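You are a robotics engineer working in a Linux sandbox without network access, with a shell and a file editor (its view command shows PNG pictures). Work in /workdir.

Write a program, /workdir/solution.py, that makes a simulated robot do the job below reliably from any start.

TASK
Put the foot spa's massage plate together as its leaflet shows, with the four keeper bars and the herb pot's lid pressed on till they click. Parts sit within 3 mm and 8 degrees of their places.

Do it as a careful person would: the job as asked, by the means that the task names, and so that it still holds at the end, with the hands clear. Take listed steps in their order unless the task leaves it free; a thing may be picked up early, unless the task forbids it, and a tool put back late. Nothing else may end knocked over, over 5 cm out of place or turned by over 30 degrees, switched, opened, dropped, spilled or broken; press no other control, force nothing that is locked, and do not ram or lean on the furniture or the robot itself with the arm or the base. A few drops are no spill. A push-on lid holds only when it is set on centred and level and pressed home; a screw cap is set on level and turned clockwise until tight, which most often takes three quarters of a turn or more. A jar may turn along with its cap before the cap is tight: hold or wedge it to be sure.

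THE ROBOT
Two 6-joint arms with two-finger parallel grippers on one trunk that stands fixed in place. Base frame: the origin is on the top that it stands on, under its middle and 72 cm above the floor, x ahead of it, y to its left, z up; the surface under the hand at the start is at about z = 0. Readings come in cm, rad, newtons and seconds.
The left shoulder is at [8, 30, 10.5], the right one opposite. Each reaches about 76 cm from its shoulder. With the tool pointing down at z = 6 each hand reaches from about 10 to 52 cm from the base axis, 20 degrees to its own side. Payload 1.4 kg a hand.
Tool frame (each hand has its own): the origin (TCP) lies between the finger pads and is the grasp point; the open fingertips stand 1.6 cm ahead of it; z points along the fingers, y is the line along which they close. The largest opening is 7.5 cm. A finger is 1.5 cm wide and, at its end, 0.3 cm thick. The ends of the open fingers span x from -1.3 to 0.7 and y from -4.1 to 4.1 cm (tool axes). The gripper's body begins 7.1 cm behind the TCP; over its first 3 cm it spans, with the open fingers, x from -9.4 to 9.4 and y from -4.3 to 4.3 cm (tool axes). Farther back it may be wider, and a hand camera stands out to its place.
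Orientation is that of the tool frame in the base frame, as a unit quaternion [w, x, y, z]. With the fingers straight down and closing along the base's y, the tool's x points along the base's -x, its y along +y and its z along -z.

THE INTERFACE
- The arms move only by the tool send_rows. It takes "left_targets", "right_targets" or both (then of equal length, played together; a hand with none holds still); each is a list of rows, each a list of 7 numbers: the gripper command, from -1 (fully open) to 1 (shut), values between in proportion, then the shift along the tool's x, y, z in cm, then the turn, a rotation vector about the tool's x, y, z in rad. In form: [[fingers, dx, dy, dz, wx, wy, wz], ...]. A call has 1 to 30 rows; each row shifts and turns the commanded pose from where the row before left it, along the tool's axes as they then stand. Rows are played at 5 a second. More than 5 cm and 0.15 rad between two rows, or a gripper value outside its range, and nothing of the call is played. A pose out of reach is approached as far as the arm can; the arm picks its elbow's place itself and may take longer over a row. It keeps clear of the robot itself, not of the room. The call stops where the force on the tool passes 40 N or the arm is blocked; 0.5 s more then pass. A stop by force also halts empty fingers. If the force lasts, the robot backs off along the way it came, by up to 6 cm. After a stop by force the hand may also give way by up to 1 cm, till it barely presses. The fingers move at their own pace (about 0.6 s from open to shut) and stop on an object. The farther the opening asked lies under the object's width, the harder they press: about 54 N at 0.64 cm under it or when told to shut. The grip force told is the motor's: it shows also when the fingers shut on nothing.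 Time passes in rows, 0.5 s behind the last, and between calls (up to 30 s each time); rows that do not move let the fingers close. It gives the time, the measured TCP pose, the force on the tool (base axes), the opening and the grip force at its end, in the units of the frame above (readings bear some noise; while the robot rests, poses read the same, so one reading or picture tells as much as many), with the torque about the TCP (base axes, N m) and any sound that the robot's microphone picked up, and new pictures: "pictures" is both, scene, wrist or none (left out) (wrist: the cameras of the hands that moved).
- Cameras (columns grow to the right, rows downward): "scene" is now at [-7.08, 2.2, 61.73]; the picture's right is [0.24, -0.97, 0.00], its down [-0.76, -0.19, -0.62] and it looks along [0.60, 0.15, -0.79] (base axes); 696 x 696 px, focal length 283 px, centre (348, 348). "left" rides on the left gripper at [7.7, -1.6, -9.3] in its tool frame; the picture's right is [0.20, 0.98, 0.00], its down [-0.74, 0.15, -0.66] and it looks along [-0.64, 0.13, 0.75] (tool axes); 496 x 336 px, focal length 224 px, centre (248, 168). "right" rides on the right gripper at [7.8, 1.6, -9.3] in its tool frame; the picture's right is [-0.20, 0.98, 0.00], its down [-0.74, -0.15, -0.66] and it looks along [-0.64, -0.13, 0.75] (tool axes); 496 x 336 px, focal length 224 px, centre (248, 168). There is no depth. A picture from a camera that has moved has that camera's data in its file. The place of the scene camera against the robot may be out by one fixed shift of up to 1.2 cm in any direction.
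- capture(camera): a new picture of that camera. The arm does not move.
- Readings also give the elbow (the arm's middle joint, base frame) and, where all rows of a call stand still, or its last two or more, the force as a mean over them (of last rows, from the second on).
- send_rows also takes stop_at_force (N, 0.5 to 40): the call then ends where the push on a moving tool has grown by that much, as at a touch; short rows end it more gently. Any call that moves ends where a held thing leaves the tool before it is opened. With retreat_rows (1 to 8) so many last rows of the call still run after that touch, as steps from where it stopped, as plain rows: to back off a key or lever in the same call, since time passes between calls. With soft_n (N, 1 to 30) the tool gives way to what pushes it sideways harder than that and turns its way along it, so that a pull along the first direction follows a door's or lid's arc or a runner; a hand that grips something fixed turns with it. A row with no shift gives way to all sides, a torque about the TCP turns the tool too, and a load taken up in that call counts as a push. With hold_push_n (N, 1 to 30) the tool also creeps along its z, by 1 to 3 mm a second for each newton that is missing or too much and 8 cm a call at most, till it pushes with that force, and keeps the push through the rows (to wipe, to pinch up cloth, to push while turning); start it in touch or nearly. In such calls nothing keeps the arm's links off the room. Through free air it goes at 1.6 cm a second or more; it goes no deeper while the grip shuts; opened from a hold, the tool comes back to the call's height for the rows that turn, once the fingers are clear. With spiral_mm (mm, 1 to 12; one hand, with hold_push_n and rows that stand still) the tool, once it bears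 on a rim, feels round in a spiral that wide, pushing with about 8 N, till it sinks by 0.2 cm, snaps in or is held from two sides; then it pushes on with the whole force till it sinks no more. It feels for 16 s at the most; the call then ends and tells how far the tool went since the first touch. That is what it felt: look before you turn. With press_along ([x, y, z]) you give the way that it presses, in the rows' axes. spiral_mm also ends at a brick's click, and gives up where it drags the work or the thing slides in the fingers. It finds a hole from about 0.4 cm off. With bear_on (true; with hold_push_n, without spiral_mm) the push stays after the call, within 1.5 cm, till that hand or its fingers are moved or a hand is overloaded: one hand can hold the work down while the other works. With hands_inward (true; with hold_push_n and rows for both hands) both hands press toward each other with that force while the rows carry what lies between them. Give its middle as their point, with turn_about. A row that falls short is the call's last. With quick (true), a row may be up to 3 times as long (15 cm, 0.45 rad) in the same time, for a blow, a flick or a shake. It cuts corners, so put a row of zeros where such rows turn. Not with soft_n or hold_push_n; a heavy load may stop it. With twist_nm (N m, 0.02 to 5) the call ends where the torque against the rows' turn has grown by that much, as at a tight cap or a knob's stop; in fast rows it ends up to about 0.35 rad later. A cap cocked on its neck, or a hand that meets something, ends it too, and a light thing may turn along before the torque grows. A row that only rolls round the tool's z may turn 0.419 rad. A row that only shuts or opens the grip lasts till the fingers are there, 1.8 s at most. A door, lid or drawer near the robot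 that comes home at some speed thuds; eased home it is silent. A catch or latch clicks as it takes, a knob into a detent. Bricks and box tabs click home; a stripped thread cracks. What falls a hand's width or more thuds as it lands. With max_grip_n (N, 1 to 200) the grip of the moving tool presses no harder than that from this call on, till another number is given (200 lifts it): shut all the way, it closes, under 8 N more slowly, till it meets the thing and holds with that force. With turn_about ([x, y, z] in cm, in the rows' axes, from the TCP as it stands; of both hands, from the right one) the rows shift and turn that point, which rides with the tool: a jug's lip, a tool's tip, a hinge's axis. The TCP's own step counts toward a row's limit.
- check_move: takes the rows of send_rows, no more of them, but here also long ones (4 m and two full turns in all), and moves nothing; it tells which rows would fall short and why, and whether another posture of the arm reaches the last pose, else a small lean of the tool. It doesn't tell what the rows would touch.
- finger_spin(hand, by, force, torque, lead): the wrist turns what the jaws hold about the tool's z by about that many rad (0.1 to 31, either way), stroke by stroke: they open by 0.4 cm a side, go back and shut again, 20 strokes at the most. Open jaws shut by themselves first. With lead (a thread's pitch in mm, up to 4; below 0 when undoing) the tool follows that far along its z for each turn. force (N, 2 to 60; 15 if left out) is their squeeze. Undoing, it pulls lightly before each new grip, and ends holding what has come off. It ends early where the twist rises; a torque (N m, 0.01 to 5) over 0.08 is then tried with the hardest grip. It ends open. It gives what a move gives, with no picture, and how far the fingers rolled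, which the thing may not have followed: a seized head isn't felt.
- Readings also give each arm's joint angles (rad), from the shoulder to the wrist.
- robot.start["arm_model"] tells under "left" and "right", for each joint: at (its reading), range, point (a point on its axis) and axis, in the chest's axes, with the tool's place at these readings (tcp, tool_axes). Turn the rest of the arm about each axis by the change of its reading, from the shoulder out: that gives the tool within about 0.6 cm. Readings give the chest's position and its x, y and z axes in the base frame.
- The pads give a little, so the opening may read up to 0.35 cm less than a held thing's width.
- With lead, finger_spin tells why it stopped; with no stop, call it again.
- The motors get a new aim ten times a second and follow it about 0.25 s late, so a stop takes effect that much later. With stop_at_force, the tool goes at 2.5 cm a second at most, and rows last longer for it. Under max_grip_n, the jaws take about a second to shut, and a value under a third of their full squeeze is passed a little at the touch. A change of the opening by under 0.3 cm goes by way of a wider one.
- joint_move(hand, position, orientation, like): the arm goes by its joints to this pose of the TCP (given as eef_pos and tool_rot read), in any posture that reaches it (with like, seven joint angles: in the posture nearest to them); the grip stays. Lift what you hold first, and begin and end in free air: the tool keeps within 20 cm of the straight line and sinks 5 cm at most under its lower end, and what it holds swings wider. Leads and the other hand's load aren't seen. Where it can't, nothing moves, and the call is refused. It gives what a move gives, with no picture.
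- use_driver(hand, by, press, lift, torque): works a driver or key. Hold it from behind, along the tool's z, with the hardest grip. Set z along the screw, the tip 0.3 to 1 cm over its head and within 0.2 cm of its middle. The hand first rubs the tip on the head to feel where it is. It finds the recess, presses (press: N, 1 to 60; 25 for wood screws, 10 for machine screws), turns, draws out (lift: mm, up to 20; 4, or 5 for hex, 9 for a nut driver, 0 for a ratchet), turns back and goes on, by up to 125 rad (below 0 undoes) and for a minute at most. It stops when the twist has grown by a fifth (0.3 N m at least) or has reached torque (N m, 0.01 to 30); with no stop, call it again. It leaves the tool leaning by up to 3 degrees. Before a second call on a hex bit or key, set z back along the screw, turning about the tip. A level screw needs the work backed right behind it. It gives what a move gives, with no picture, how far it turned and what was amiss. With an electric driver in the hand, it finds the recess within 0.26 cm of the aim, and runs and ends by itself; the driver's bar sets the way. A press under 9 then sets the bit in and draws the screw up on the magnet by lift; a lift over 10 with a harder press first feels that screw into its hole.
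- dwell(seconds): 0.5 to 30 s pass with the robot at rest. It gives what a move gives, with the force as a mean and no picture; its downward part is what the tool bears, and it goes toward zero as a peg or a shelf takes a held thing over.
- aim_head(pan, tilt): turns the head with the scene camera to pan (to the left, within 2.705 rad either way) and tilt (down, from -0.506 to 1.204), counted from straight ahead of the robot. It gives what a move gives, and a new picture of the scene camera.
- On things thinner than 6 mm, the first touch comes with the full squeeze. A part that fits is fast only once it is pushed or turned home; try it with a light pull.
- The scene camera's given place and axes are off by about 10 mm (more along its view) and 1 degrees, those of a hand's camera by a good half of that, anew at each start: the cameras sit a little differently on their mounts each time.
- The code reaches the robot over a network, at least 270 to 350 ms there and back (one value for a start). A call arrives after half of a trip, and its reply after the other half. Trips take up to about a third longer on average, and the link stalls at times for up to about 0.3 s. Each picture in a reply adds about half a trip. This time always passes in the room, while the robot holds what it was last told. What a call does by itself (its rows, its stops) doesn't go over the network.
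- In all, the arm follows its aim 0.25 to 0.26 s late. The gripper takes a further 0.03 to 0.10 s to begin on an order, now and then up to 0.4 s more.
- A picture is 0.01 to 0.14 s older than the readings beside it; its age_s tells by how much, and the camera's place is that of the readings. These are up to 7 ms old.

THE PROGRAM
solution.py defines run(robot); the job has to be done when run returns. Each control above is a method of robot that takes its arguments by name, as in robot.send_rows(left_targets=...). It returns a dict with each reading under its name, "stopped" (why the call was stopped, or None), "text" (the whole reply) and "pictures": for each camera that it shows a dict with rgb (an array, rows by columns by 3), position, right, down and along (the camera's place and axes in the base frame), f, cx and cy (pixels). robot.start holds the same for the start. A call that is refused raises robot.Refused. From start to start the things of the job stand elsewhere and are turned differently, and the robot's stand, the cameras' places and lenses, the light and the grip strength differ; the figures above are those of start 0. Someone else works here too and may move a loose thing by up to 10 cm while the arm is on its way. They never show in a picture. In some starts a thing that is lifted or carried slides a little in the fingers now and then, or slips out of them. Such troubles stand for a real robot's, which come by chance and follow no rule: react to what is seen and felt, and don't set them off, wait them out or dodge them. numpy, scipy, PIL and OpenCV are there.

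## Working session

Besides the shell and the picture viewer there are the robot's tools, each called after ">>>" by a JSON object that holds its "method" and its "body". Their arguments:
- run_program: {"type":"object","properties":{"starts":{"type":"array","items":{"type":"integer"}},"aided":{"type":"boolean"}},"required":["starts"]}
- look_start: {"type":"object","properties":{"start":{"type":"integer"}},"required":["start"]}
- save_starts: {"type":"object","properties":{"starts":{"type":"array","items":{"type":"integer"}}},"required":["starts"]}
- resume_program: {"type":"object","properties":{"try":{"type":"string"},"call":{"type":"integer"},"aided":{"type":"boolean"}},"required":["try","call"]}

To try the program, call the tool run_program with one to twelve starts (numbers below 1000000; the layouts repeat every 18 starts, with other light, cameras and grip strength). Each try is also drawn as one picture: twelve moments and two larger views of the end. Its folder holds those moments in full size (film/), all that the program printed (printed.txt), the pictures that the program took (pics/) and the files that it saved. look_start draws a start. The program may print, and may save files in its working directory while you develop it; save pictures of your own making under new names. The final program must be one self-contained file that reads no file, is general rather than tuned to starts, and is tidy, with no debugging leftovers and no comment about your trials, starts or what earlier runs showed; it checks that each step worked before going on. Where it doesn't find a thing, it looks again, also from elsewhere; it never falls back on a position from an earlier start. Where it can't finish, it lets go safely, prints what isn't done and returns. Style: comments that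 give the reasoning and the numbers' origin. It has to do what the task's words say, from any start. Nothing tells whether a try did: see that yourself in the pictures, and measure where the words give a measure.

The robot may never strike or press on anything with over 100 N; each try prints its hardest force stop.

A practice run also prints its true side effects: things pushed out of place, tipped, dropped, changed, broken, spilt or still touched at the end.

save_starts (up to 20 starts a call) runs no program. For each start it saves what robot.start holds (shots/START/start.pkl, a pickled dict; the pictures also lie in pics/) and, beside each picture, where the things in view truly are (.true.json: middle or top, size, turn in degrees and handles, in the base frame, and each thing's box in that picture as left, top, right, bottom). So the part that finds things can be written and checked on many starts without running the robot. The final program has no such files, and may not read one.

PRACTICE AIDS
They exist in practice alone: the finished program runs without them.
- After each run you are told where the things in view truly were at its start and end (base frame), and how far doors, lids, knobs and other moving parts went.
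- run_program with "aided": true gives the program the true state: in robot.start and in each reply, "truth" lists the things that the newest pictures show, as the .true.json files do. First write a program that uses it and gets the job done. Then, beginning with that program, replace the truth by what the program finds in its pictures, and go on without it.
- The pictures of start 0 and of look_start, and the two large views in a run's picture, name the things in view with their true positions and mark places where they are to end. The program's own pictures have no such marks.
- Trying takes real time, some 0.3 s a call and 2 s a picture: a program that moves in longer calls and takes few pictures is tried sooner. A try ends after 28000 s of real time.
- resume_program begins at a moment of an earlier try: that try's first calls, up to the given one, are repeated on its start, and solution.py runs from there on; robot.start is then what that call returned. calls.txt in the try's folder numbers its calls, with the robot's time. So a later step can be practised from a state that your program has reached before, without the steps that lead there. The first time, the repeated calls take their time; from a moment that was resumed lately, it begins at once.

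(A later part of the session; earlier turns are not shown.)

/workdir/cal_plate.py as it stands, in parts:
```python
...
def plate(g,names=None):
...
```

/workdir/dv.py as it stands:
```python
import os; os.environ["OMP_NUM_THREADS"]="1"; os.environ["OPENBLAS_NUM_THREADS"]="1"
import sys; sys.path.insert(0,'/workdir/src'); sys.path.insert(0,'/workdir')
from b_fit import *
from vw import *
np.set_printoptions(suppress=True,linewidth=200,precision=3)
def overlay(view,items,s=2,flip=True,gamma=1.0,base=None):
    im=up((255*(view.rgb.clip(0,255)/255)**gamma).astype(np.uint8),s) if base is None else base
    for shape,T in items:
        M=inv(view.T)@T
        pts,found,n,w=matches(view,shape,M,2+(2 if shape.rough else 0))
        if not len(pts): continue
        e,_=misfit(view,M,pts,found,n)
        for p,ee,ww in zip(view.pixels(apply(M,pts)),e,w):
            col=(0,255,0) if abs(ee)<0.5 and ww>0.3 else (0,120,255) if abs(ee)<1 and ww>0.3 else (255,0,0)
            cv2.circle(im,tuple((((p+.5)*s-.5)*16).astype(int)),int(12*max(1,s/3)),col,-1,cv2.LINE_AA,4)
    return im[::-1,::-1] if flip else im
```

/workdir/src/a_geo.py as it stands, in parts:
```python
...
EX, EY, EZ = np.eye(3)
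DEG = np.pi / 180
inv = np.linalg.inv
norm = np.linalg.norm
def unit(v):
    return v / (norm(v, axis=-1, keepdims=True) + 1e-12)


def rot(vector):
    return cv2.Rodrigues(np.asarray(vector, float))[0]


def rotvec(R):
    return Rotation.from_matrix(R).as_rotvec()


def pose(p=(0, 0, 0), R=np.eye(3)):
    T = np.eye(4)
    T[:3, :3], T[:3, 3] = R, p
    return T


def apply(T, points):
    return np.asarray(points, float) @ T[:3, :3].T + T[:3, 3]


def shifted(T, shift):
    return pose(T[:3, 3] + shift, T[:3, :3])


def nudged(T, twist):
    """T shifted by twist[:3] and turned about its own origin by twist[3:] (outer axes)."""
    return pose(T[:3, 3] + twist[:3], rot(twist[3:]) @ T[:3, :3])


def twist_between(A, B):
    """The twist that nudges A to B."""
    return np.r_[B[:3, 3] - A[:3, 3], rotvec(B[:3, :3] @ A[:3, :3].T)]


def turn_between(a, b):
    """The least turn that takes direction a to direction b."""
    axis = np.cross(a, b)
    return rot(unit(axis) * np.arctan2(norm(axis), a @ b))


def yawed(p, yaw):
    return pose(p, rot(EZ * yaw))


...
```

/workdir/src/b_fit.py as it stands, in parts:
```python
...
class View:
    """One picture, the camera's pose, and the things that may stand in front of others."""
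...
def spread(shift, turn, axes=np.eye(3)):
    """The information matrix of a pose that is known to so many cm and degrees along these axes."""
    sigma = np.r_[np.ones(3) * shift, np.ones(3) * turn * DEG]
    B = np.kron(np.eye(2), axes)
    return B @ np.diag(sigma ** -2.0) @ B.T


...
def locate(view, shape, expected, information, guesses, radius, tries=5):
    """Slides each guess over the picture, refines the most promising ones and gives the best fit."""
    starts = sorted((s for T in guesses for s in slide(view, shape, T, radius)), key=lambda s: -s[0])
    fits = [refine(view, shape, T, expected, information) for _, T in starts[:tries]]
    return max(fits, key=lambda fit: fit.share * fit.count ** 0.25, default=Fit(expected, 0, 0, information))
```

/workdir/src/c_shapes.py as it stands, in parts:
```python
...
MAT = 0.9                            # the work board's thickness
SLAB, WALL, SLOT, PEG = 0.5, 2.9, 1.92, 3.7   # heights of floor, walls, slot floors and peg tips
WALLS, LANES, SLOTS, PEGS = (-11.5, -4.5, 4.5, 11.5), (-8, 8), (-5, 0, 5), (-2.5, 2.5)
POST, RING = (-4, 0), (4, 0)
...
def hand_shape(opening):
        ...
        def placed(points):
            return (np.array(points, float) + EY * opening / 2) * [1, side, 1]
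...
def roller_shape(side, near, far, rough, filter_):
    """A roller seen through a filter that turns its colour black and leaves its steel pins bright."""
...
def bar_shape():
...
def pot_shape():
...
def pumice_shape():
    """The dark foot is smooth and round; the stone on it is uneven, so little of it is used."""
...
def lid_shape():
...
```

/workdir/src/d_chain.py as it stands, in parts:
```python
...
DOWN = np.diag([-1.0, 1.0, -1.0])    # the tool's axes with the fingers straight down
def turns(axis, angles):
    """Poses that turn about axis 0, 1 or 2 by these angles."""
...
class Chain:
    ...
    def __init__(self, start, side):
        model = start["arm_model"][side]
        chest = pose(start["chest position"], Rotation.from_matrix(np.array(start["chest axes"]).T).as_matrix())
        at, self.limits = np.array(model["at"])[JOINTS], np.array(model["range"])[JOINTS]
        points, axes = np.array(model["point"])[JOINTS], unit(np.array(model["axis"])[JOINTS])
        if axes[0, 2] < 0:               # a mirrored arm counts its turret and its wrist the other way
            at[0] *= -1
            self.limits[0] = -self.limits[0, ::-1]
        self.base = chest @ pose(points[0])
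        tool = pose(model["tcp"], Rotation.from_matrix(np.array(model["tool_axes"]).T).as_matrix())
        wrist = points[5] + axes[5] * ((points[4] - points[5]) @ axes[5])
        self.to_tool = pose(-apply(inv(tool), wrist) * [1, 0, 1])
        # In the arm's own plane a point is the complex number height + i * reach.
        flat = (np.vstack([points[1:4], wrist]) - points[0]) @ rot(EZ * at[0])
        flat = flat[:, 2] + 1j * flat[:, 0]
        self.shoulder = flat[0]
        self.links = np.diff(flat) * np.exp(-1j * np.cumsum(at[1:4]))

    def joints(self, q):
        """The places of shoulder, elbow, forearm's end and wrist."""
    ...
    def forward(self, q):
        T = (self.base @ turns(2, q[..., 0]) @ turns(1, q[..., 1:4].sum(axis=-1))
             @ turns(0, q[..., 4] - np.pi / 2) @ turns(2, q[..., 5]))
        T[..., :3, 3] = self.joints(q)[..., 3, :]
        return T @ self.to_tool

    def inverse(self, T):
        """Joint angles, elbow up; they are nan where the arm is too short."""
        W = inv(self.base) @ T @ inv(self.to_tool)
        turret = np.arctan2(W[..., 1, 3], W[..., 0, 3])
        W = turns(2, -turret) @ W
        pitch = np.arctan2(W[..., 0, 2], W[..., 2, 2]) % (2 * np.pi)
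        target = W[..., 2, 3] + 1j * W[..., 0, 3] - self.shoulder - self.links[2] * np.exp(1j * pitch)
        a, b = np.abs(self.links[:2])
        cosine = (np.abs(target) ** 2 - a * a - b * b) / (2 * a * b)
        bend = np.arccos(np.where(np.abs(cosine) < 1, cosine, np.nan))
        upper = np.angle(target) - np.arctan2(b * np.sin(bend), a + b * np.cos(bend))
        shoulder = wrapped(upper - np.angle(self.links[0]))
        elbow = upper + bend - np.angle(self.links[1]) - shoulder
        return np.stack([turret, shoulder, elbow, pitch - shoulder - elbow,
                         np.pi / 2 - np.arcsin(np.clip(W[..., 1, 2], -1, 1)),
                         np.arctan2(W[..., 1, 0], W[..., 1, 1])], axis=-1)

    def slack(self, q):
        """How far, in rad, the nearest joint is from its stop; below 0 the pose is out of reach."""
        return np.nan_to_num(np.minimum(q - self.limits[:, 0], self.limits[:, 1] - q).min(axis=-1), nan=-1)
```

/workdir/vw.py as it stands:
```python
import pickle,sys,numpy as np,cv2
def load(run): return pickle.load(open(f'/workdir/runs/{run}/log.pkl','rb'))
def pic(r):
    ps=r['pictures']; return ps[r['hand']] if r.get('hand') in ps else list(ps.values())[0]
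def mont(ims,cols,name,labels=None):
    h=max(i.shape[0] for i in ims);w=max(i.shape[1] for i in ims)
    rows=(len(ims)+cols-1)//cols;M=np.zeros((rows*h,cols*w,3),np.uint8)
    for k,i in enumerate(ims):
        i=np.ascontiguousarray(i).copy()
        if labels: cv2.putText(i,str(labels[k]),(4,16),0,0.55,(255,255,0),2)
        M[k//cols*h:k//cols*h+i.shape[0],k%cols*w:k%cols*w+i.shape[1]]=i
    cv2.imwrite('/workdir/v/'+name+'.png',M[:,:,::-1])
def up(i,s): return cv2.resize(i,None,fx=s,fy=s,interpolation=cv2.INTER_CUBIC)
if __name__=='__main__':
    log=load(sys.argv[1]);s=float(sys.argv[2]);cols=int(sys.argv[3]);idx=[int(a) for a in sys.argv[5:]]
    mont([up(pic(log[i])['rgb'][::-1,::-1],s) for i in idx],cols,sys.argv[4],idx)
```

```bash
cd /workdir; python - <<'E'
s=open('src/d_chain.py').read()
s=s.replace('''        self.links = np.diff(flat) * np.exp(-1j * np.cumsum(at[1:4]))
''','''        self.links = np.diff(flat) * np.exp(-1j * np.cumsum(at[1:4]))
        self.limits[2, 0] = np.angle(self.links[0] / self.links[1]) + 0.15     # never quite stretched
''')
s=s.replace('"""Joint angles, elbow up; they are nan where the arm is too short."""','"""Joint angles, elbow up; where the arm is too short, it stretches toward the pose."""')
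s=s.replace('bend = np.arccos(np.where(np.abs(cosine) < 1, cosine, np.nan))','bend = np.arccos(np.clip(cosine, -1, 1))')
s=s.replace('return np.nan_to_num(np.minimum(q - self.limits[:, 0], self.limits[:, 1] - q).min(axis=-1), nan=-1)','return np.minimum(q - self.limits[:, 0], self.limits[:, 1] - q).min(axis=-1)')
s=s.replace('''        if axes[0, 2] < 0:               # a mirrored arm counts its turret and its wrist the other way''','''        if axes[0, 2] < 0:               # a mirrored arm counts its turret the other way''')
open('src/d_chain.py','w').write(s)
s=open('src/a_geo.py').read()
s=s.replace('''def twist_between(A, B):
    """The twist that nudges A to B."""
    return np.r_[B[:3, 3] - A[:3, 3], rotvec(B[:3, :3] @ A[:3, :3].T)]
''','''def twist_between(A, B):
    """The twist that nudges A to B; either may be a row of poses."""
    turn = rotvec(B[..., :3, :3] @ np.swapaxes(A[..., :3, :3], -1, -2))
    return np.concatenate([B[..., :3, 3] - A[..., :3, 3], turn], axis=-1)
''').replace('''def shifted(T, shift):
    return pose(T[:3, 3] + shift, T[:3, :3])
''','''def shifted(T, shift):
    T = np.array(T)
    T[..., :3, 3] += shift
    return T
''')
open('src/a_geo.py','w').write(s)
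E
cat > src/e_body.py <<'E'
from c_shapes import *
from d_chain import *


class Body(Chain):
    """The arm as it truly stands: the chain with its errors, learnt from sightings of the plate."""

    # Spreads of: the base's pose, the joints' zeros, their give per rad, and the tool's pose.
    # Together they make up the centimetre and the 2 to 6 degrees by which the readings are off.
    SPREAD = np.r_[1.5, 1.5, 0.7, DEG * np.r_[0.7, 0.7, 1, 0.8, 0.7, 0.7, 2.5, 1.5, 3], [0.6 * DEG] * 6,
                   [0.25] * 3, [0.3 * DEG] * 3]
    MIDDLE = np.array([0, 0.5, 1.4, 1.1, np.pi / 2, 0])     # a usual working posture
    SCATTER = inv(spread(0.08, 0.2))                        # what the model leaves unexplained

    def __init__(self, start, side):
        super().__init__(start, side)
        self.errors = np.zeros(len(self.SPREAD))
        self.covariance = np.eye(len(self.SPREAD))          # of the errors, in units of their spreads
        self.sightings = []              # (joint angles, the tool's true pose, its weights)

    def true_pose(self, q, errors=None):
        e = self.errors if errors is None else errors
        T = self.forward(q + e[6:12] + e[12:18] * (q - self.MIDDLE))
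        return nudged(self.base, e[:6]) @ inv(self.base) @ T @ nudged(np.eye(4), e[18:])

    def angles_for(self, T):
        """The readings at which the tool truly has the pose T."""
        e = self.errors
        q = self.inverse(self.base @ inv(nudged(self.base, e[:6])) @ T @ inv(nudged(np.eye(4), e[18:])))
        return (q - e[6:12] + e[12:18] * self.MIDDLE) / (1 + e[12:18])

    def rates(self, q):
        """How the tool's pose changes with each error."""
        T = self.true_pose(q)
        return np.stack([twist_between(T, self.true_pose(q, self.errors + 1e-3 * step)) / 1e-3
                         for step in np.diag(self.SPREAD)], axis=-1)

    def doubt(self, q):
        """The covariance of the tool's true pose."""
        rate = self.rates(q)
        return rate @ self.covariance @ rate.T + self.SCATTER

    def learn(self, q, T, covariance):
        """Takes in a sighting; gives the twist that is left between the model and it."""
        information = inv(covariance + self.SCATTER)
        self.sightings = self.sightings[-50:] + [(q, T, np.linalg.cholesky(information).T)]
        angles, poses, weights = map(np.array, zip(*self.sightings))
        for _ in range(2):
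            miss = (weights @ twist_between(self.true_pose(angles), poses)[..., None])[..., 0]
            trust = 1 / np.sqrt(1 + (miss ** 2).mean(axis=1, keepdims=True) / 9)
            rate = np.vstack(trust[..., None] * weights @ self.rates(angles))
            self.covariance = inv(rate.T @ rate + np.eye(len(self.SPREAD)))
            pull = rate.T @ (trust * miss).ravel() - self.errors / self.SPREAD
            self.errors = self.errors + self.SPREAD * (self.covariance @ pull)
        return self.SCATTER @ information @ twist_between(self.true_pose(q), T)
E
cat > src/f_room.py <<'E'
from e_body import *
# --------------------------------------------------------------------------------------
# Room: what the hand must keep clear of.  A block is (pose, (a, b, r, h)): an upright prism of
# half height h on a rectangle of half sides a and b that is rounded out by r.
# --------------------------------------------------------------------------------------

BOARD_X, BOARD_Y = (-23.8, 10.2), (-29, 29)       # the work board, in the plate's frame
CLUTTER = 7.5                                     # laundry of up to this height lies beside it


def box_block(xs, ys, zs):
    middle, half = np.mean([xs, ys, zs], axis=1), np.ptp([xs, ys, zs], axis=1) / 2
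    return pose(middle), (half[0], half[1], 0, half[2])


def drum_block(middle, radius, top):
    return pose((*middle, top / 2)), (0, 0, radius, top / 2)


def moved(T, blocks):
    return [(T @ B, size) for B, size in blocks]


GROUND = [box_block((-99, 99), (-99, 99), (-9, -MAT)), box_block(BOARD_X, BOARD_Y, (-9, 0)),
          box_block((-8.5, 8.5), (-13, 13), (-9, SLAB))]
FIXTURES = (
    [box_block((-7.5, 7.5), (y - 0.5, y + 0.5), (0, WALL)) for y in WALLS]
    + [drum_block((x, y), 0.25, PEG) for x in PEGS for y in WALLS]
    + [drum_block(RING, 2.3, 1.18), drum_block(POST, 0.6, 1.67)]
    + [box_block((-7.3, 7.3), (y - 0.3, y + 0.3), (0, 1.9)) for y in (-25.95, -19.05, 19.05, 25.95)]
    # The leaflet stands 1.5 cm behind the board and leans back by 20 degrees.
    + moved(pose((11.7, 0, -MAT), rot(EY * 20 * DEG)), [box_block((0, 9), (-21, 21), (0, 30))]))
LAUNDRY = [box_block((-26, 30), (30 * k, 70 * k), (-MAT, CLUTTER - MAT)) for k in (-1, 1)]
# The camera's column and the arms' feet, in the base frame.
ROBOT = ([drum_block((0, 0), 6, 3), drum_block((0, 0), 4.5, 60)]
         + [b for y in (-30, 30) for b in (drum_block((6, y), 5.5, 13), box_block((2, 10), (y - 10, y + 10), (0, 0.5)))])


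def clearance(poses, balls, blocks):
    """For each pose, how near balls (x, y, z, radius) that ride with it come to the blocks."""
    points = (balls[:, :3] @ poses[:, :3, :3].transpose(0, 2, 1) + poses[:, None, :3, 3]).astype(np.float32)
    low, high = points.min(axis=(0, 1)) - 3, points.max(axis=(0, 1)) + 3
    least = np.full(len(poses), 3.0)     # beyond 3 cm, all is equally clear
    for T, (a, b, r, h) in blocks:
        extent = np.abs(T[:3, :3]) @ [a + r, b + r, h]
        if (T[:3, 3] + extent > low).all() and (T[:3, 3] - extent < high).all():
            x, y, z = np.moveaxis(np.abs((points - np.float32(T[:3, 3])) @ np.float32(T[:3, :3])), -1, 0)
            least = np.minimum(least, (beyond(beyond(x - a, y - b) - r, z - h) - balls[:, 3]).min(axis=1))
    return least


def beyond(u, v):
    """The signed distance from the quadrant u < 0, v < 0."""
    return np.hypot(np.maximum(u, 0), np.maximum(v, 0)) + np.minimum(np.maximum(u, v), 0)


def hand_balls(opening):
    """The hand as balls; those far from the fingertips are larger, as their places are less sure."""
    balls = []
    for z in (1.64, 1.2, 0.7, 0.2, -0.4, -1.1, -2, -3, -4, -5, -6):
        flare = np.interp(-z, (-1.64, -0.24, 3.6, 6), (-0.64, -1.93, -5.4, -8))
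        thick = np.interp(-z, (-1.64, 1.1, 4.8), (0.32, 0.8, 2.4))
        for t, side in itertools.product(np.linspace(0, 1, 4), (-1, 1)):
            y = opening / 2 + thick * (1 - 0.4 * t)
            balls.append((0.55 + t * (flare - 0.55), side * y, z, 0.06 * (1.64 - z)))
        balls += [(x, side * opening / 2, z, 0) for x in (0.55, flare) for side in (-1, 1) if z > 1]
    balls += [(x, y, z, 1.7) for x in (-8, -4.3, -0.5) for y in (-3.5, 0, 3.5) for z in (-7.2, -10, -13)]
    balls += [(7.8, y, -10.2, 2.5) for y in (-1.6, 1.6)] + [(4, 0, -11, 2.3), (-4.4, 0, -17, 5)]
    return np.array(balls)


# --------------------------------------------------------------------------------------
# The kinds of part, the ways to grip them, and the leaflet's steps.
# --------------------------------------------------------------------------------------


class Kind:
    """A kind of part.

    size: its block.  width: what the fingers read on it.  entry: how far above its seat it can
    first meet the plate.  spins: the turns that leave it the same.  grips: tool poses in its frame.
    """

    def __init__(self, name, shape, size, width, entry, spins, grips, rest=np.eye(3), clicks=False):
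        self.name, self.shape, self.size, self.width, self.entry = name, shape, size, width, entry
        self.spins, self.grips, self.rest, self.clicks = np.array(spins), np.array(grips), rest, clicks
        a, b, r, h = size
        self.round = r > 0
        rim = ([(r * np.cos(t), r * np.sin(t)) for t in np.arange(16) * np.pi / 8] if self.round
               else [(x, y) for x in np.linspace(-a, a, 31) for y in (-b, b)])
        self.balls = np.array([(x, y, z, 0) for x, y in rim for z in (-h, h)])

    def like(self, T, other):
        """The pose T, turned within the kind's symmetry to lie nearest to the other pose."""
        if not self.round:
            return max(T @ self.spins, key=lambda S: S[:3, 0] @ other[:3, 0])
        axis = T[:3, 2] * (np.sign(T[:3, 2] @ other[:3, 2]) if self.rest[2, 2] < 0.5 else 1)
        return pose(T[:3, 3], turn_between(other[:3, 2], axis) @ other[:3, :3])


def grips_at(points, pinch, R=DOWN):
    """Tool poses that put its point `pinch` on each point, pitched about the closing line."""
    return [pose(p, R @ rot(EY * pitch * DEG)) @ pose(-np.array(pinch))
            for p in points for pitch in np.arange(-42, 43, 7)]


def spins_about_z(count):
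    return list(turns(2, np.arange(count) * 2 * np.pi / count))


def roller(colour, *outline):
    spins = [flip @ spin for flip in turns(0, np.array([0, np.pi])) for spin in spins_about_z(60)]
    return Kind(colour + " roller", roller_shape(*outline), (0, 0, 1.5, 2.85), 2.95, 2.2, spins,
                grips_at([(0, 0, 0)], (-0.4, 0, 0.65), rot(EY * np.pi / 2)), rot(EX * np.pi / 2))


BROWN = roller("brown", 1.44, 1.5, 1.5, 0.04, (-1.4, 0, 2.5))
ORANGE = roller("orange", 1.42, 1.19, 1.2, 0.1, (-1.1, 0, 2.5))
TEAL = roller("teal", 1.48, 1.31, 1.33, 0.12, (2.5, -1.4, 0))
BAR = Kind("keeper bar", bar_shape(), (7.5, 0.6, 0, 0.55), 1.13, 0.8, spins_about_z(2),
           grips_at([(x, 0, z) for x in (-5, -2.5, 0, 2.5, 5) for z in (-0.3, -0.1, 0.1)], (0, 0, 1.64)), clicks=True)
POT = Kind("herb pot", pot_shape(), (0, 0, 1.9, 1.4), 3.7, 0.7, spins_about_z(24),
           grips_at([(0, 0, z) for z in (-0.3, 0)], (0, 0, 1.64)))
PUMICE = Kind("pumice disc", pumice_shape(), (0, 0, 2.1, 1.7), 4.0, 1.2, spins_about_z(24),
              grips_at([(0, 0, z) for z in (-1.2, -0.9)], (0, 0, 1.64)))
LID = Kind("herb pot lid", lid_shape(), (0, 0, 2.0, 0.8), 3.86, 0.55, spins_about_z(24),
           grips_at([(0, 0, z) for z in (-0.5, -0.25)], (0, 0, 1.64)), clicks=True)

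# The leaflet's steps 2 to 7: each is a list of (kind, where its middle goes in the plate's frame).
STEPS = [[(kind, (x, y, SLOT + 0.3)) for y in LANES] for kind, x in zip((BROWN, ORANGE, TEAL), SLOTS)] + [
    [(BAR, (0, y, WALL + 0.55)) for y in WALLS],
    [(POT, (*RING, SLAB + 1.4)), (PUMICE, (*POST, SLAB + 1.7))],
    [(LID, (*RING, SLAB + 2.8 + 0.3))]]
E
cat > src/g_arm.py <<'E'
from f_room import *
# --------------------------------------------------------------------------------------
# An arm's moves.  "Aims" are commanded poses; all other poses are true ones.
# --------------------------------------------------------------------------------------

OPEN = 7.5


class Trouble(Exception):
    """A step did not work out; the caller may try again."""


def way_out(T):
    """The most upward direction along which the fingers slide past what lies between them."""
    y = T[..., :3, 1]
    return unit(EZ - y[..., 2:] * y)


class Arm:
    def __init__(self, robot, side):
        self.robot, self.side = robot, side
        self.body = Body(robot.start, side)
        self.read(robot.start)
        self.aim, self.opening = self.reading, OPEN
        self.trail = np.zeros(6)         # by how much the aim leads the reading in a slow descent
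        self.residual = np.zeros(6)      # by how much the last sighting corrects the body model here
        self.load, self.hold = None, None    # the part in the fingers, and its pose in the tool's frame
        self.clicks = 0
        self.mount = self.find_mount(robot.start["pictures"][side])
        self.park = self.leaning((16, 54 * np.sign(self.body.base[1, 3]), 14), 5 * DEG, 0)

    def read(self, reply):
        w, x, y, z = reply[self.side + "_tool_rot"]
        self.reading = pose(reply[self.side + "_eef_pos"], Rotation.from_quat([x, y, z, w]).as_matrix())
        self.q = self.body.inverse(self.reading)
        self.width = reply[self.side + "_gripper_width"]
        self.force = np.array(reply.get(self.side + "_mean force", reply[self.side + "_force"]))

    def find_mount(self, picture):
        """The camera's true pose on the hand, from where it sees the open fingers."""
        view = View(picture)
        view.T = inv(self.reading) @ view.told
        guesses = [pose(view.T[:3, 2] * depth) for depth in np.arange(-1.6, 1.7, 0.4)]
        fit = locate(view, hand_shape(OPEN), np.eye(4), spread(0.9, 0.6), guesses, 50, 9)
        self.mount_share = fit.share
        return inv(fit.T) @ view.T

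    @property
    def tool(self):
        return nudged(self.body.true_pose(self.q), self.residual)

    def leaning(self, place, pitch, roll):
        """The tool pointing down, pitched outward from the arm's foot and rolled about its axis."""
        x, y = np.array(place[:2]) - self.body.base[:2, 3]
        return pose(place, rot(EZ * np.arctan2(y, x)) @ rot(-EY * pitch) @ rot(EZ * roll) @ DOWN)

    def rows(self, aims):
        steps = inv([self.aim] + aims[:-1]) @ aims
        fingers = np.full(len(steps), 1 - 2 * self.opening / OPEN)
        return np.c_[fingers, steps[:, :3, 3], rotvec(steps[:, :3, :3])].tolist()

    def play(self, aims, **options):
        """Sends the aims; gives the last reply, or None if the arm was stopped or fell short."""
        for first in range(0, len(aims), 30):
            some = aims[first:first + 30]
            reply = self.robot.send_rows(**{self.side + "_targets": self.rows(some)}, **options)
            self.read(reply)
            self.aim = some[-1]
            self.clicks += "click" in reply["text"]
            if reply["stopped"] or "out of reach" in reply["text"]:
                self.aim, self.trail = self.reading, np.zeros(6)     # the robot does the same
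                return None
        return reply

    def look(self):
        """A picture from the hand at rest."""
        reply = self.robot.send_rows(**{self.side + "_targets": self.rows([self.aim])}, pictures="wrist")
        self.read(reply)
        screens = [(hand_shape(round(self.width, 1)), inv(self.mount), 0.15)]
        return View(reply["pictures"][self.side], self.tool @ self.mount, screens)

    def set_fingers(self, opening, force=30):
        self.opening = opening
        self.play([self.aim] * 4, max_grip_n=force)

    def aim_for(self, T):
        return nudged(self.body.forward(self.body.angles_for(nudged(T, -self.residual))), self.trail)

    def line(self, T, pace):
        """Aims along a straight line to T, `pace` cm apart."""
        twist = twist_between(self.aim, self.aim_for(T))
        count = int(max(norm(twist[:3]) / pace, norm(twist[3:]) / (0.1 * min(pace, 1)))) + 1
        return [nudged(self.aim, twist * (k + 1) / count) for k in range(count)]

    def glide(self, T, pace=0.8, **options):
        aims = self.line(T, pace)
        return self.play(aims + aims[-1:], **options) is not None

    def settle(self, T, within=0.05):
        """Brings the tool to T despite the joints' friction.

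        The arm trails its aim by the same amount whenever it has come slowly straight down.  So
        the aim is moved by the miss, and a small hop restores that state.
        """
        for _ in range(4):
            self.trail = twist_between(self.reading, self.aim)
            miss = twist_between(self.tool, T)
            if norm(miss[:3] * [1, 1, 0.4]) < within and norm(miss[3:]) < 15 * DEG * within:
                break
            top = self.line(shifted(T, 0.6 * EZ), 0.6)
            if not self.play(top + [shifted(top[-1], -down * EZ) for down in (0, 0.2, 0.4, 0.6, 0.6, 0.6)]):
                raise Trouble("the arm was stopped while it lined up")

    def balls(self):
        balls = hand_balls(max(self.width, self.opening))
        if self.load:
            own = self.load.kind.balls
            balls = np.vstack([balls, np.c_[apply(self.hold, own[:, :3]), own[:, 3]]])
        return balls

    def sweep(self, stops):
        """Joint angles along straight lines in joint space, in steps that one row may take."""
        path = [stops[0]]
        for a, b in zip(stops, stops[1:]):
            poses = self.body.forward(np.linspace(a, b, 9))
            steps = twist_between(poses[:-1], poses[1:])
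            count = int(8 * max(norm(steps[:, :3], axis=1).max() / 3, norm(steps[:, 3:], axis=1).max() / 0.135)) + 1
            path += list(np.linspace(a, b, count + 1)[1:])
            if norm(b - a) > 0.02:
                path.append(b)           # the arm follows late, and would cut the corner
        return np.array(path)

    def route(self, T, blocks, laundry):
        """Joint angles to T: up, across and down, as low as keeps 1.5 cm from everything."""
        body, balls = self.body, self.balls()
        ends = np.array([body.true_pose(body.inverse(self.aim)), T])
        wanted = min(1.5, clearance(ends, balls, blocks).min() - 0.1)
        routes = []
        for height in (0, 8, 10, 12, 14, 17):
            raised = shifted(ends, np.outer(np.maximum(height - ends[:, 2, 3], 0), EZ))
            high = np.clip(body.angles_for(raised), body.limits[:, 0] + 0.03, body.limits[:, 1] - 0.03)
            path = self.sweep([body.inverse(self.aim), *high, body.angles_for(T)])
            gap = min(clearance(body.true_pose(path), balls, blocks).min() - wanted,
                      clearance(body.true_pose(self.sweep(high)), balls, laundry).min())
            routes.append((gap, path[1:]))
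            if gap >= 0:
                break
        return max(routes, key=lambda route: route[0])[1]

    def travel(self, T, blocks, laundry):
        aims = list(self.body.forward(self.route(T, blocks, laundry)))
        self.trail, self.residual = np.zeros(6), np.zeros(6)
        if not self.play(aims):
            raise Trouble("the arm was stopped on its way")
E
cat > src/h_plan.py <<'E'
from g_arm import *
# --------------------------------------------------------------------------------------
# Choosing grips.
# --------------------------------------------------------------------------------------

STANDOFF = 4.5                       # the hand looks from this far before it reaches for a part


def awkwardness(arm, poses, opening, ground, blocks):
    """A cost for coming down to each tool pose with the fingers so far open; inf if it can't be done."""
    body, flat = arm.body, poses.reshape(-1, 4, 4)
    out = way_out(flat)
    slack = np.minimum(*(body.slack(body.angles_for(shifted(flat, out * d))) for d in (0, STANDOFF)))
    tilt = np.arccos(np.clip(-flat[:, 2, 2], -1, 1))
    cost = np.full(len(flat), np.inf)
    can = np.flatnonzero((slack > 0.06) & (tilt < 50 * DEG))
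    balls = hand_balls(opening)
    if len(can):
        can = can[clearance(flat[can], balls, ground) > 0.08]
    if len(can):
        gap = np.min([clearance(shifted(flat[can], out[can] * d), balls, blocks) for d in (0, 1.5)], axis=0)
        # The camera judges places best when it looks down steeply.
        slant = np.arccos(unit(flat[can, :3, :3] @ arm.mount[:3, 3])[:, 2])
        cost[can] = np.where(gap > 0.03, (tilt[can] / (25 * DEG)) ** 2 + 0.3 / (np.abs(gap) + 0.05) + 0.08 / slack[can]
                             + (np.maximum(slant - 42 * DEG, 0) / (12 * DEG)) ** 2, np.inf)
    return cost.reshape(poses.shape[:-2])


def best_grips(arm, kind, T, opening, ground, blocks, grips=None):
    """For each grip on a part at T: the least cost over the part's spins, and that tool pose."""
    poses = T @ kind.spins @ (kind.grips if grips is None else grips)[:, None]
    cost = awkwardness(arm, poses, opening, ground, blocks)
    each = np.arange(len(cost))
    return cost.min(axis=1), poses[each, cost.argmin(axis=1)]
E
python - <<'E'
s=open('/workdir/src/f_room.py').read()
open('/workdir/src/f_room.py','w').write(s)
E
cat > tr.py <<'E'
from dv import *; from h_plan import *
import json
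KINDS={'ribbed brown roller':BROWN,'knobbed orange roller':ORANGE,'fluted teal roller':TEAL,'keeper bar':BAR,'herb pot':POT,'pumice disc':PUMICE,'herb pot lid':LID}
def things(truth):
    """true poses (tilt direction guessed from the board's edge)"""
    rl=np.array([t['centre'] for t in truth if 'roller' in t['name']]);P=pose((rl[:,0].mean()-.1,rl[:,1].mean(),.9));out=[]
    for t in truth:
        if t['name'] not in KINDS: continue
        k=KINDS[t['name']];c=np.array(t['centre'],float)
        if 'roller' in k.name: out.append((k,yawed(c,(t['yaw']+90)*DEG)@pose(R=k.rest)));continue
        T=yawed(c,(t['yaw']+90)*DEG);l=c-P[:3,3];d=[l[0]-10.2,-23.8-l[0],l[1]-29,-29-l[1]];n=[EX,-EX,EY,-EY][int(np.argmax(d))]
        if k is BAR and t['tilt']==90: T=T@pose(R=rot(EX*np.pi/2))
        elif t['tilt']:
            if k is BAR and t['tilt']<9: n=T[:3,0]*np.sign(T[:3,0]@n)
            T=nudged(T,np.r_[0,0,0,np.cross(EZ,n)*t['tilt']*DEG])
        out.append((k,T))
    return P,out
def shot(s):
    seen={}
    for c in ['scene','left','right']:
        for t in json.load(open(f'/workdir/shots/{s}/pics/000_{c}.true.json'))['things']: seen[(t['name'],tuple(t['centre']))]=t
    return pickle.load(open(f'/workdir/shots/{s}/start.pkl','rb')),list(seen.values())
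E
cat > t6.py <<'E'
from tr import *;import time
from types import SimpleNamespace as NS
for s in range(18):
    st,tr=shot(s);arms=[Arm(NS(start=st),h) for h in('left','right')];P,th=things(tr);t0=time.time();placed=[];line=f'{s} '+' '.join(f'{a.mount_share:.2f}' for a in arms)+': '
    for step in STEPS:
        for k in dict.fromkeys(k for k,_ in step):
            seats=[p for kk,p in step if kk is k];parts=sorted([x for x in th if x[0] is k],key=lambda x:x[1][1,3])
            for p,part in zip(seats,parts):
                th=[x for x in th if x is not part];seat=P@pose(p,k.rest);G=moved(P,GROUND);B=moved(P,FIXTURES)+ROBOT+[(T,kk.size) for kk,T in th+placed];res=[]
                for a in arms:
                    c1,T1=best_grips(a,k,part[1],k.width+1.2,G,B);c2,T2=best_grips(a,k,seat,k.width+.6,G,B);g=(c1+c2).argmin();res.append((c1[g]+c2[g],a.side[0],g,c1.min(),c2.min(),T1[g],T2[g]))
                r=min(res,key=lambda r:r[0]);placed.append((k,seat));tl=lambda T:np.arccos(-T[2,2])/DEG
                line+=f'{k.name[:2] if k is not LID else "lid"}{r[1].upper()}{r[0]:.1f}({tl(r[5]):.0f},{tl(r[6]):.0f}) ' if r[0]<99 else f'[{k.name} NONE {[(round(x[3],1),round(x[4],1)) for x in res]}] '.replace('np.float64','')
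    print(line,f'{time.time()-t0:.0f}s')
E
python t6.py
```

```text
0 1.00 1.00: brR1.4(7,9) brL1.3(6,6) orR2.1(9,14) orL1.3(6,0) teR11.3(28,29) teL1.6(6,6) keL3.8(9,14) keL2.2(7,7) keL2.8(7,7) keL2.6(24,0) heL2.3(7,7) puL33.4(42,42) lidL1.9(7,7)  1s
1 1.00 0.98: brR1.1(6,6) brL1.6(9,9) orR1.5(9,7) orL1.8(7,14) teR1.5(9,9) teL3.7(14,18) keR2.5(7,7) keR1.4(7,7) keR2.5(7,7) keL2.9(14,14) heR1.8(7,7) puR1.6(7,7) lidR2.4(7,7)  1s
2 1.00 1.00: brR1.1(6,6) brL2.8(14,14) orR1.5(6,0) orR2.3(14,9) teR1.6(6,6) teR12.9(29,28) keR1.3(0,0) keR1.6(7,7) keR1.7(7,7) heR1.7(0,0) puR1.2(9,7) lidR1.7(7,7)  1s
3 1.00 0.95: brR1.2(6,6) brL1.4(6,6) orR1.7(6,6) orL1.7(7,9) teR1.8(6,6) teL2.1(7,14) [keeper bar NONE [((inf), (inf)), ((0.4), (1.2))]] keR2.1(7,7) keL3.6(14,14) keL1.7(7,7) heR2.6(7,7) puL3.1(7,7) lidR2.2(14,14)  1s
4 1.00 1.00: brR1.1(6,6) brL3.0(9,14) orR1.5(6,0) orR2.9(14,9) teR1.6(6,6) teR14.6(29,28) [keeper bar NONE [((inf), (inf)), ((inf), (1.0))]] keR1.6(0,0) [keeper bar NONE [((inf), (10.1)), ((0.3), (1.3))]] keR6.1(20,14) heR2.6(18,7) puR1.1(0,0) lidR1.7(7,7)  1s
5 0.96 0.97: brR1.1(6,6) brL1.3(6,6) orR1.4(6,0) orL1.3(7,7) teR1.5(0,6) teL1.5(7,9) keR1.2(0,0) keR1.4(0,0) keL1.6(7,7) keL1.2(7,7) heR2.1(0,0) puL1.5(10,7) lidR1.8(7,7)  1s
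6 1.00 1.00: brR1.1(6,6) brL1.8(6,12) orR1.5(6,0) orL2.1(7,14) teR1.6(6,6) teL4.4(14,18) keR1.4(0,0) [keeper bar NONE [((4.2), (14.8)), ((1.1), (1.0))]] keR4.6(14,14) keL3.6(14,14) heR1.8(7,7) puR1.2(10,7) lidR2.0(14,14)  1s
7 1.00 0.98: brR1.1(6,6) brL8.2(22,22) orR1.5(6,0) orR1.8(9,7) teR1.5(9,9) teR2.3(14,9) keR1.3(5,0) keR1.3(7,7) keR1.4(7,7) heR1.3(0,0) puR1.0(0,0) lidR1.8(7,7)  1s
8 0.98 1.00: brR1.2(6,6) brL1.3(6,6) orR1.8(6,6) orL1.6(6,6) teR1.9(0,12) teL1.8(6,12) keR1.8(7,7) keR4.0(14,14) keL4.3(14,14) keL1.6(7,7) heL7.2(21,21) puL1.7(7,7) lidL3.5(17,21)  2s
9 1.00 1.00: brR1.1(6,6) brL1.9(6,12) orR1.5(6,0) orL2.4(6,12) teR1.6(6,6) teL5.7(14,18) keR1.5(0,0) keR1.6(7,7) keR2.9(7,7) keL4.9(14,14) heR2.4(16,7) puR1.3(0,0) lidR2.0(14,14)  1s
10 1.00 0.99: brR1.2(6,6) brL1.3(6,6) orR1.6(9,9) orL1.5(7,9) teR1.7(7,14) teL1.8(9,9) keR1.3(1,7) keR4.1(19,14) keL1.9(1,7) keL1.4(7,7) heL6.3(21,21) puL1.7(13,7) lidL5.9(28,28)  2s
11 1.00 0.98: brR1.3(6,6) brL1.9(6,12) orR1.6(6,0) orL2.3(6,12) teR1.7(6,6) teL5.1(14,18) keR1.6(0,0) [keeper bar NONE [((1.7), (16.1)), ((0.4), (1.6))]] keR3.8(7,7) keR9.4(15,21) heR1.9(7,7) puL8.3(21,21) lidR2.1(14,14)  2s
12 1.00 1.00: brR1.1(0,6) brL1.3(6,6) orR1.4(9,7) orL1.6(6,6) teR1.5(0,6) teL1.8(0,12) keR1.9(20,0) keR1.4(7,7) keL2.2(7,7) keL2.5(7,7) heR1.9(0,0) puL1.8(9,7) lidR1.7(7,7)  2s
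13 1.00 0.97: brR1.1(0,6) brL7.5(22,22) orR1.4(9,9) orR1.7(9,7) teR1.4(9,9) teR2.3(14,9) keR1.3(7,7) [keeper bar NONE [((inf), (inf)), ((0.3), (0.8))]] keR2.2(7,7) keR1.5(1,7) heR1.4(0,0) puR1.4(17,7) lidR10.4(13,35)  2s
14 1.00 1.00: brR1.2(6,6) brL1.3(6,6) orR1.8(6,12) orL1.7(0,6) teR1.9(0,12) teL1.9(6,12) keR1.6(7,7) keR3.6(14,14) [keeper bar NONE [((inf), (2.0)), ((inf), (6.6))]] keL2.1(7,7) heR8.2(21,21) puL2.4(7,7) lidL3.5(21,21)  1s
15 1.00 1.00: brR1.1(6,6) brL1.9(6,12) orR1.5(6,0) orL2.2(7,14) teR1.6(6,6) teL4.6(14,18) keR1.4(0,0) [keeper bar NONE [((15.6), (14.8)), ((2.2), (1.1))]] keR3.4(12,7) keL3.6(14,14) heR1.8(7,7) puR1.4(0,0) lidR2.1(14,14)  1s
16 1.00 1.00: brR1.1(6,6) brL7.2(22,22) orR1.5(6,0) orR1.7(9,9) teR1.5(9,9) teR2.3(14,9) keR1.3(0,0) keR1.3(7,7) keR2.5(12,0) keR1.7(7,7) heR1.4(0,0) puR1.0(0,0) lidR1.7(7,7)  1s
17 1.00 1.00: brR1.2(6,6) brL1.3(6,6) orR1.8(6,12) orL1.6(6,6) teR1.9(0,12) teL1.8(6,12) keL16.9(28,35) keR3.2(10,14) keL2.3(7,7) keL1.7(7,7) heL7.7(21,21) puL1.9(7,7) lidL3.9(21,21)  2s
```

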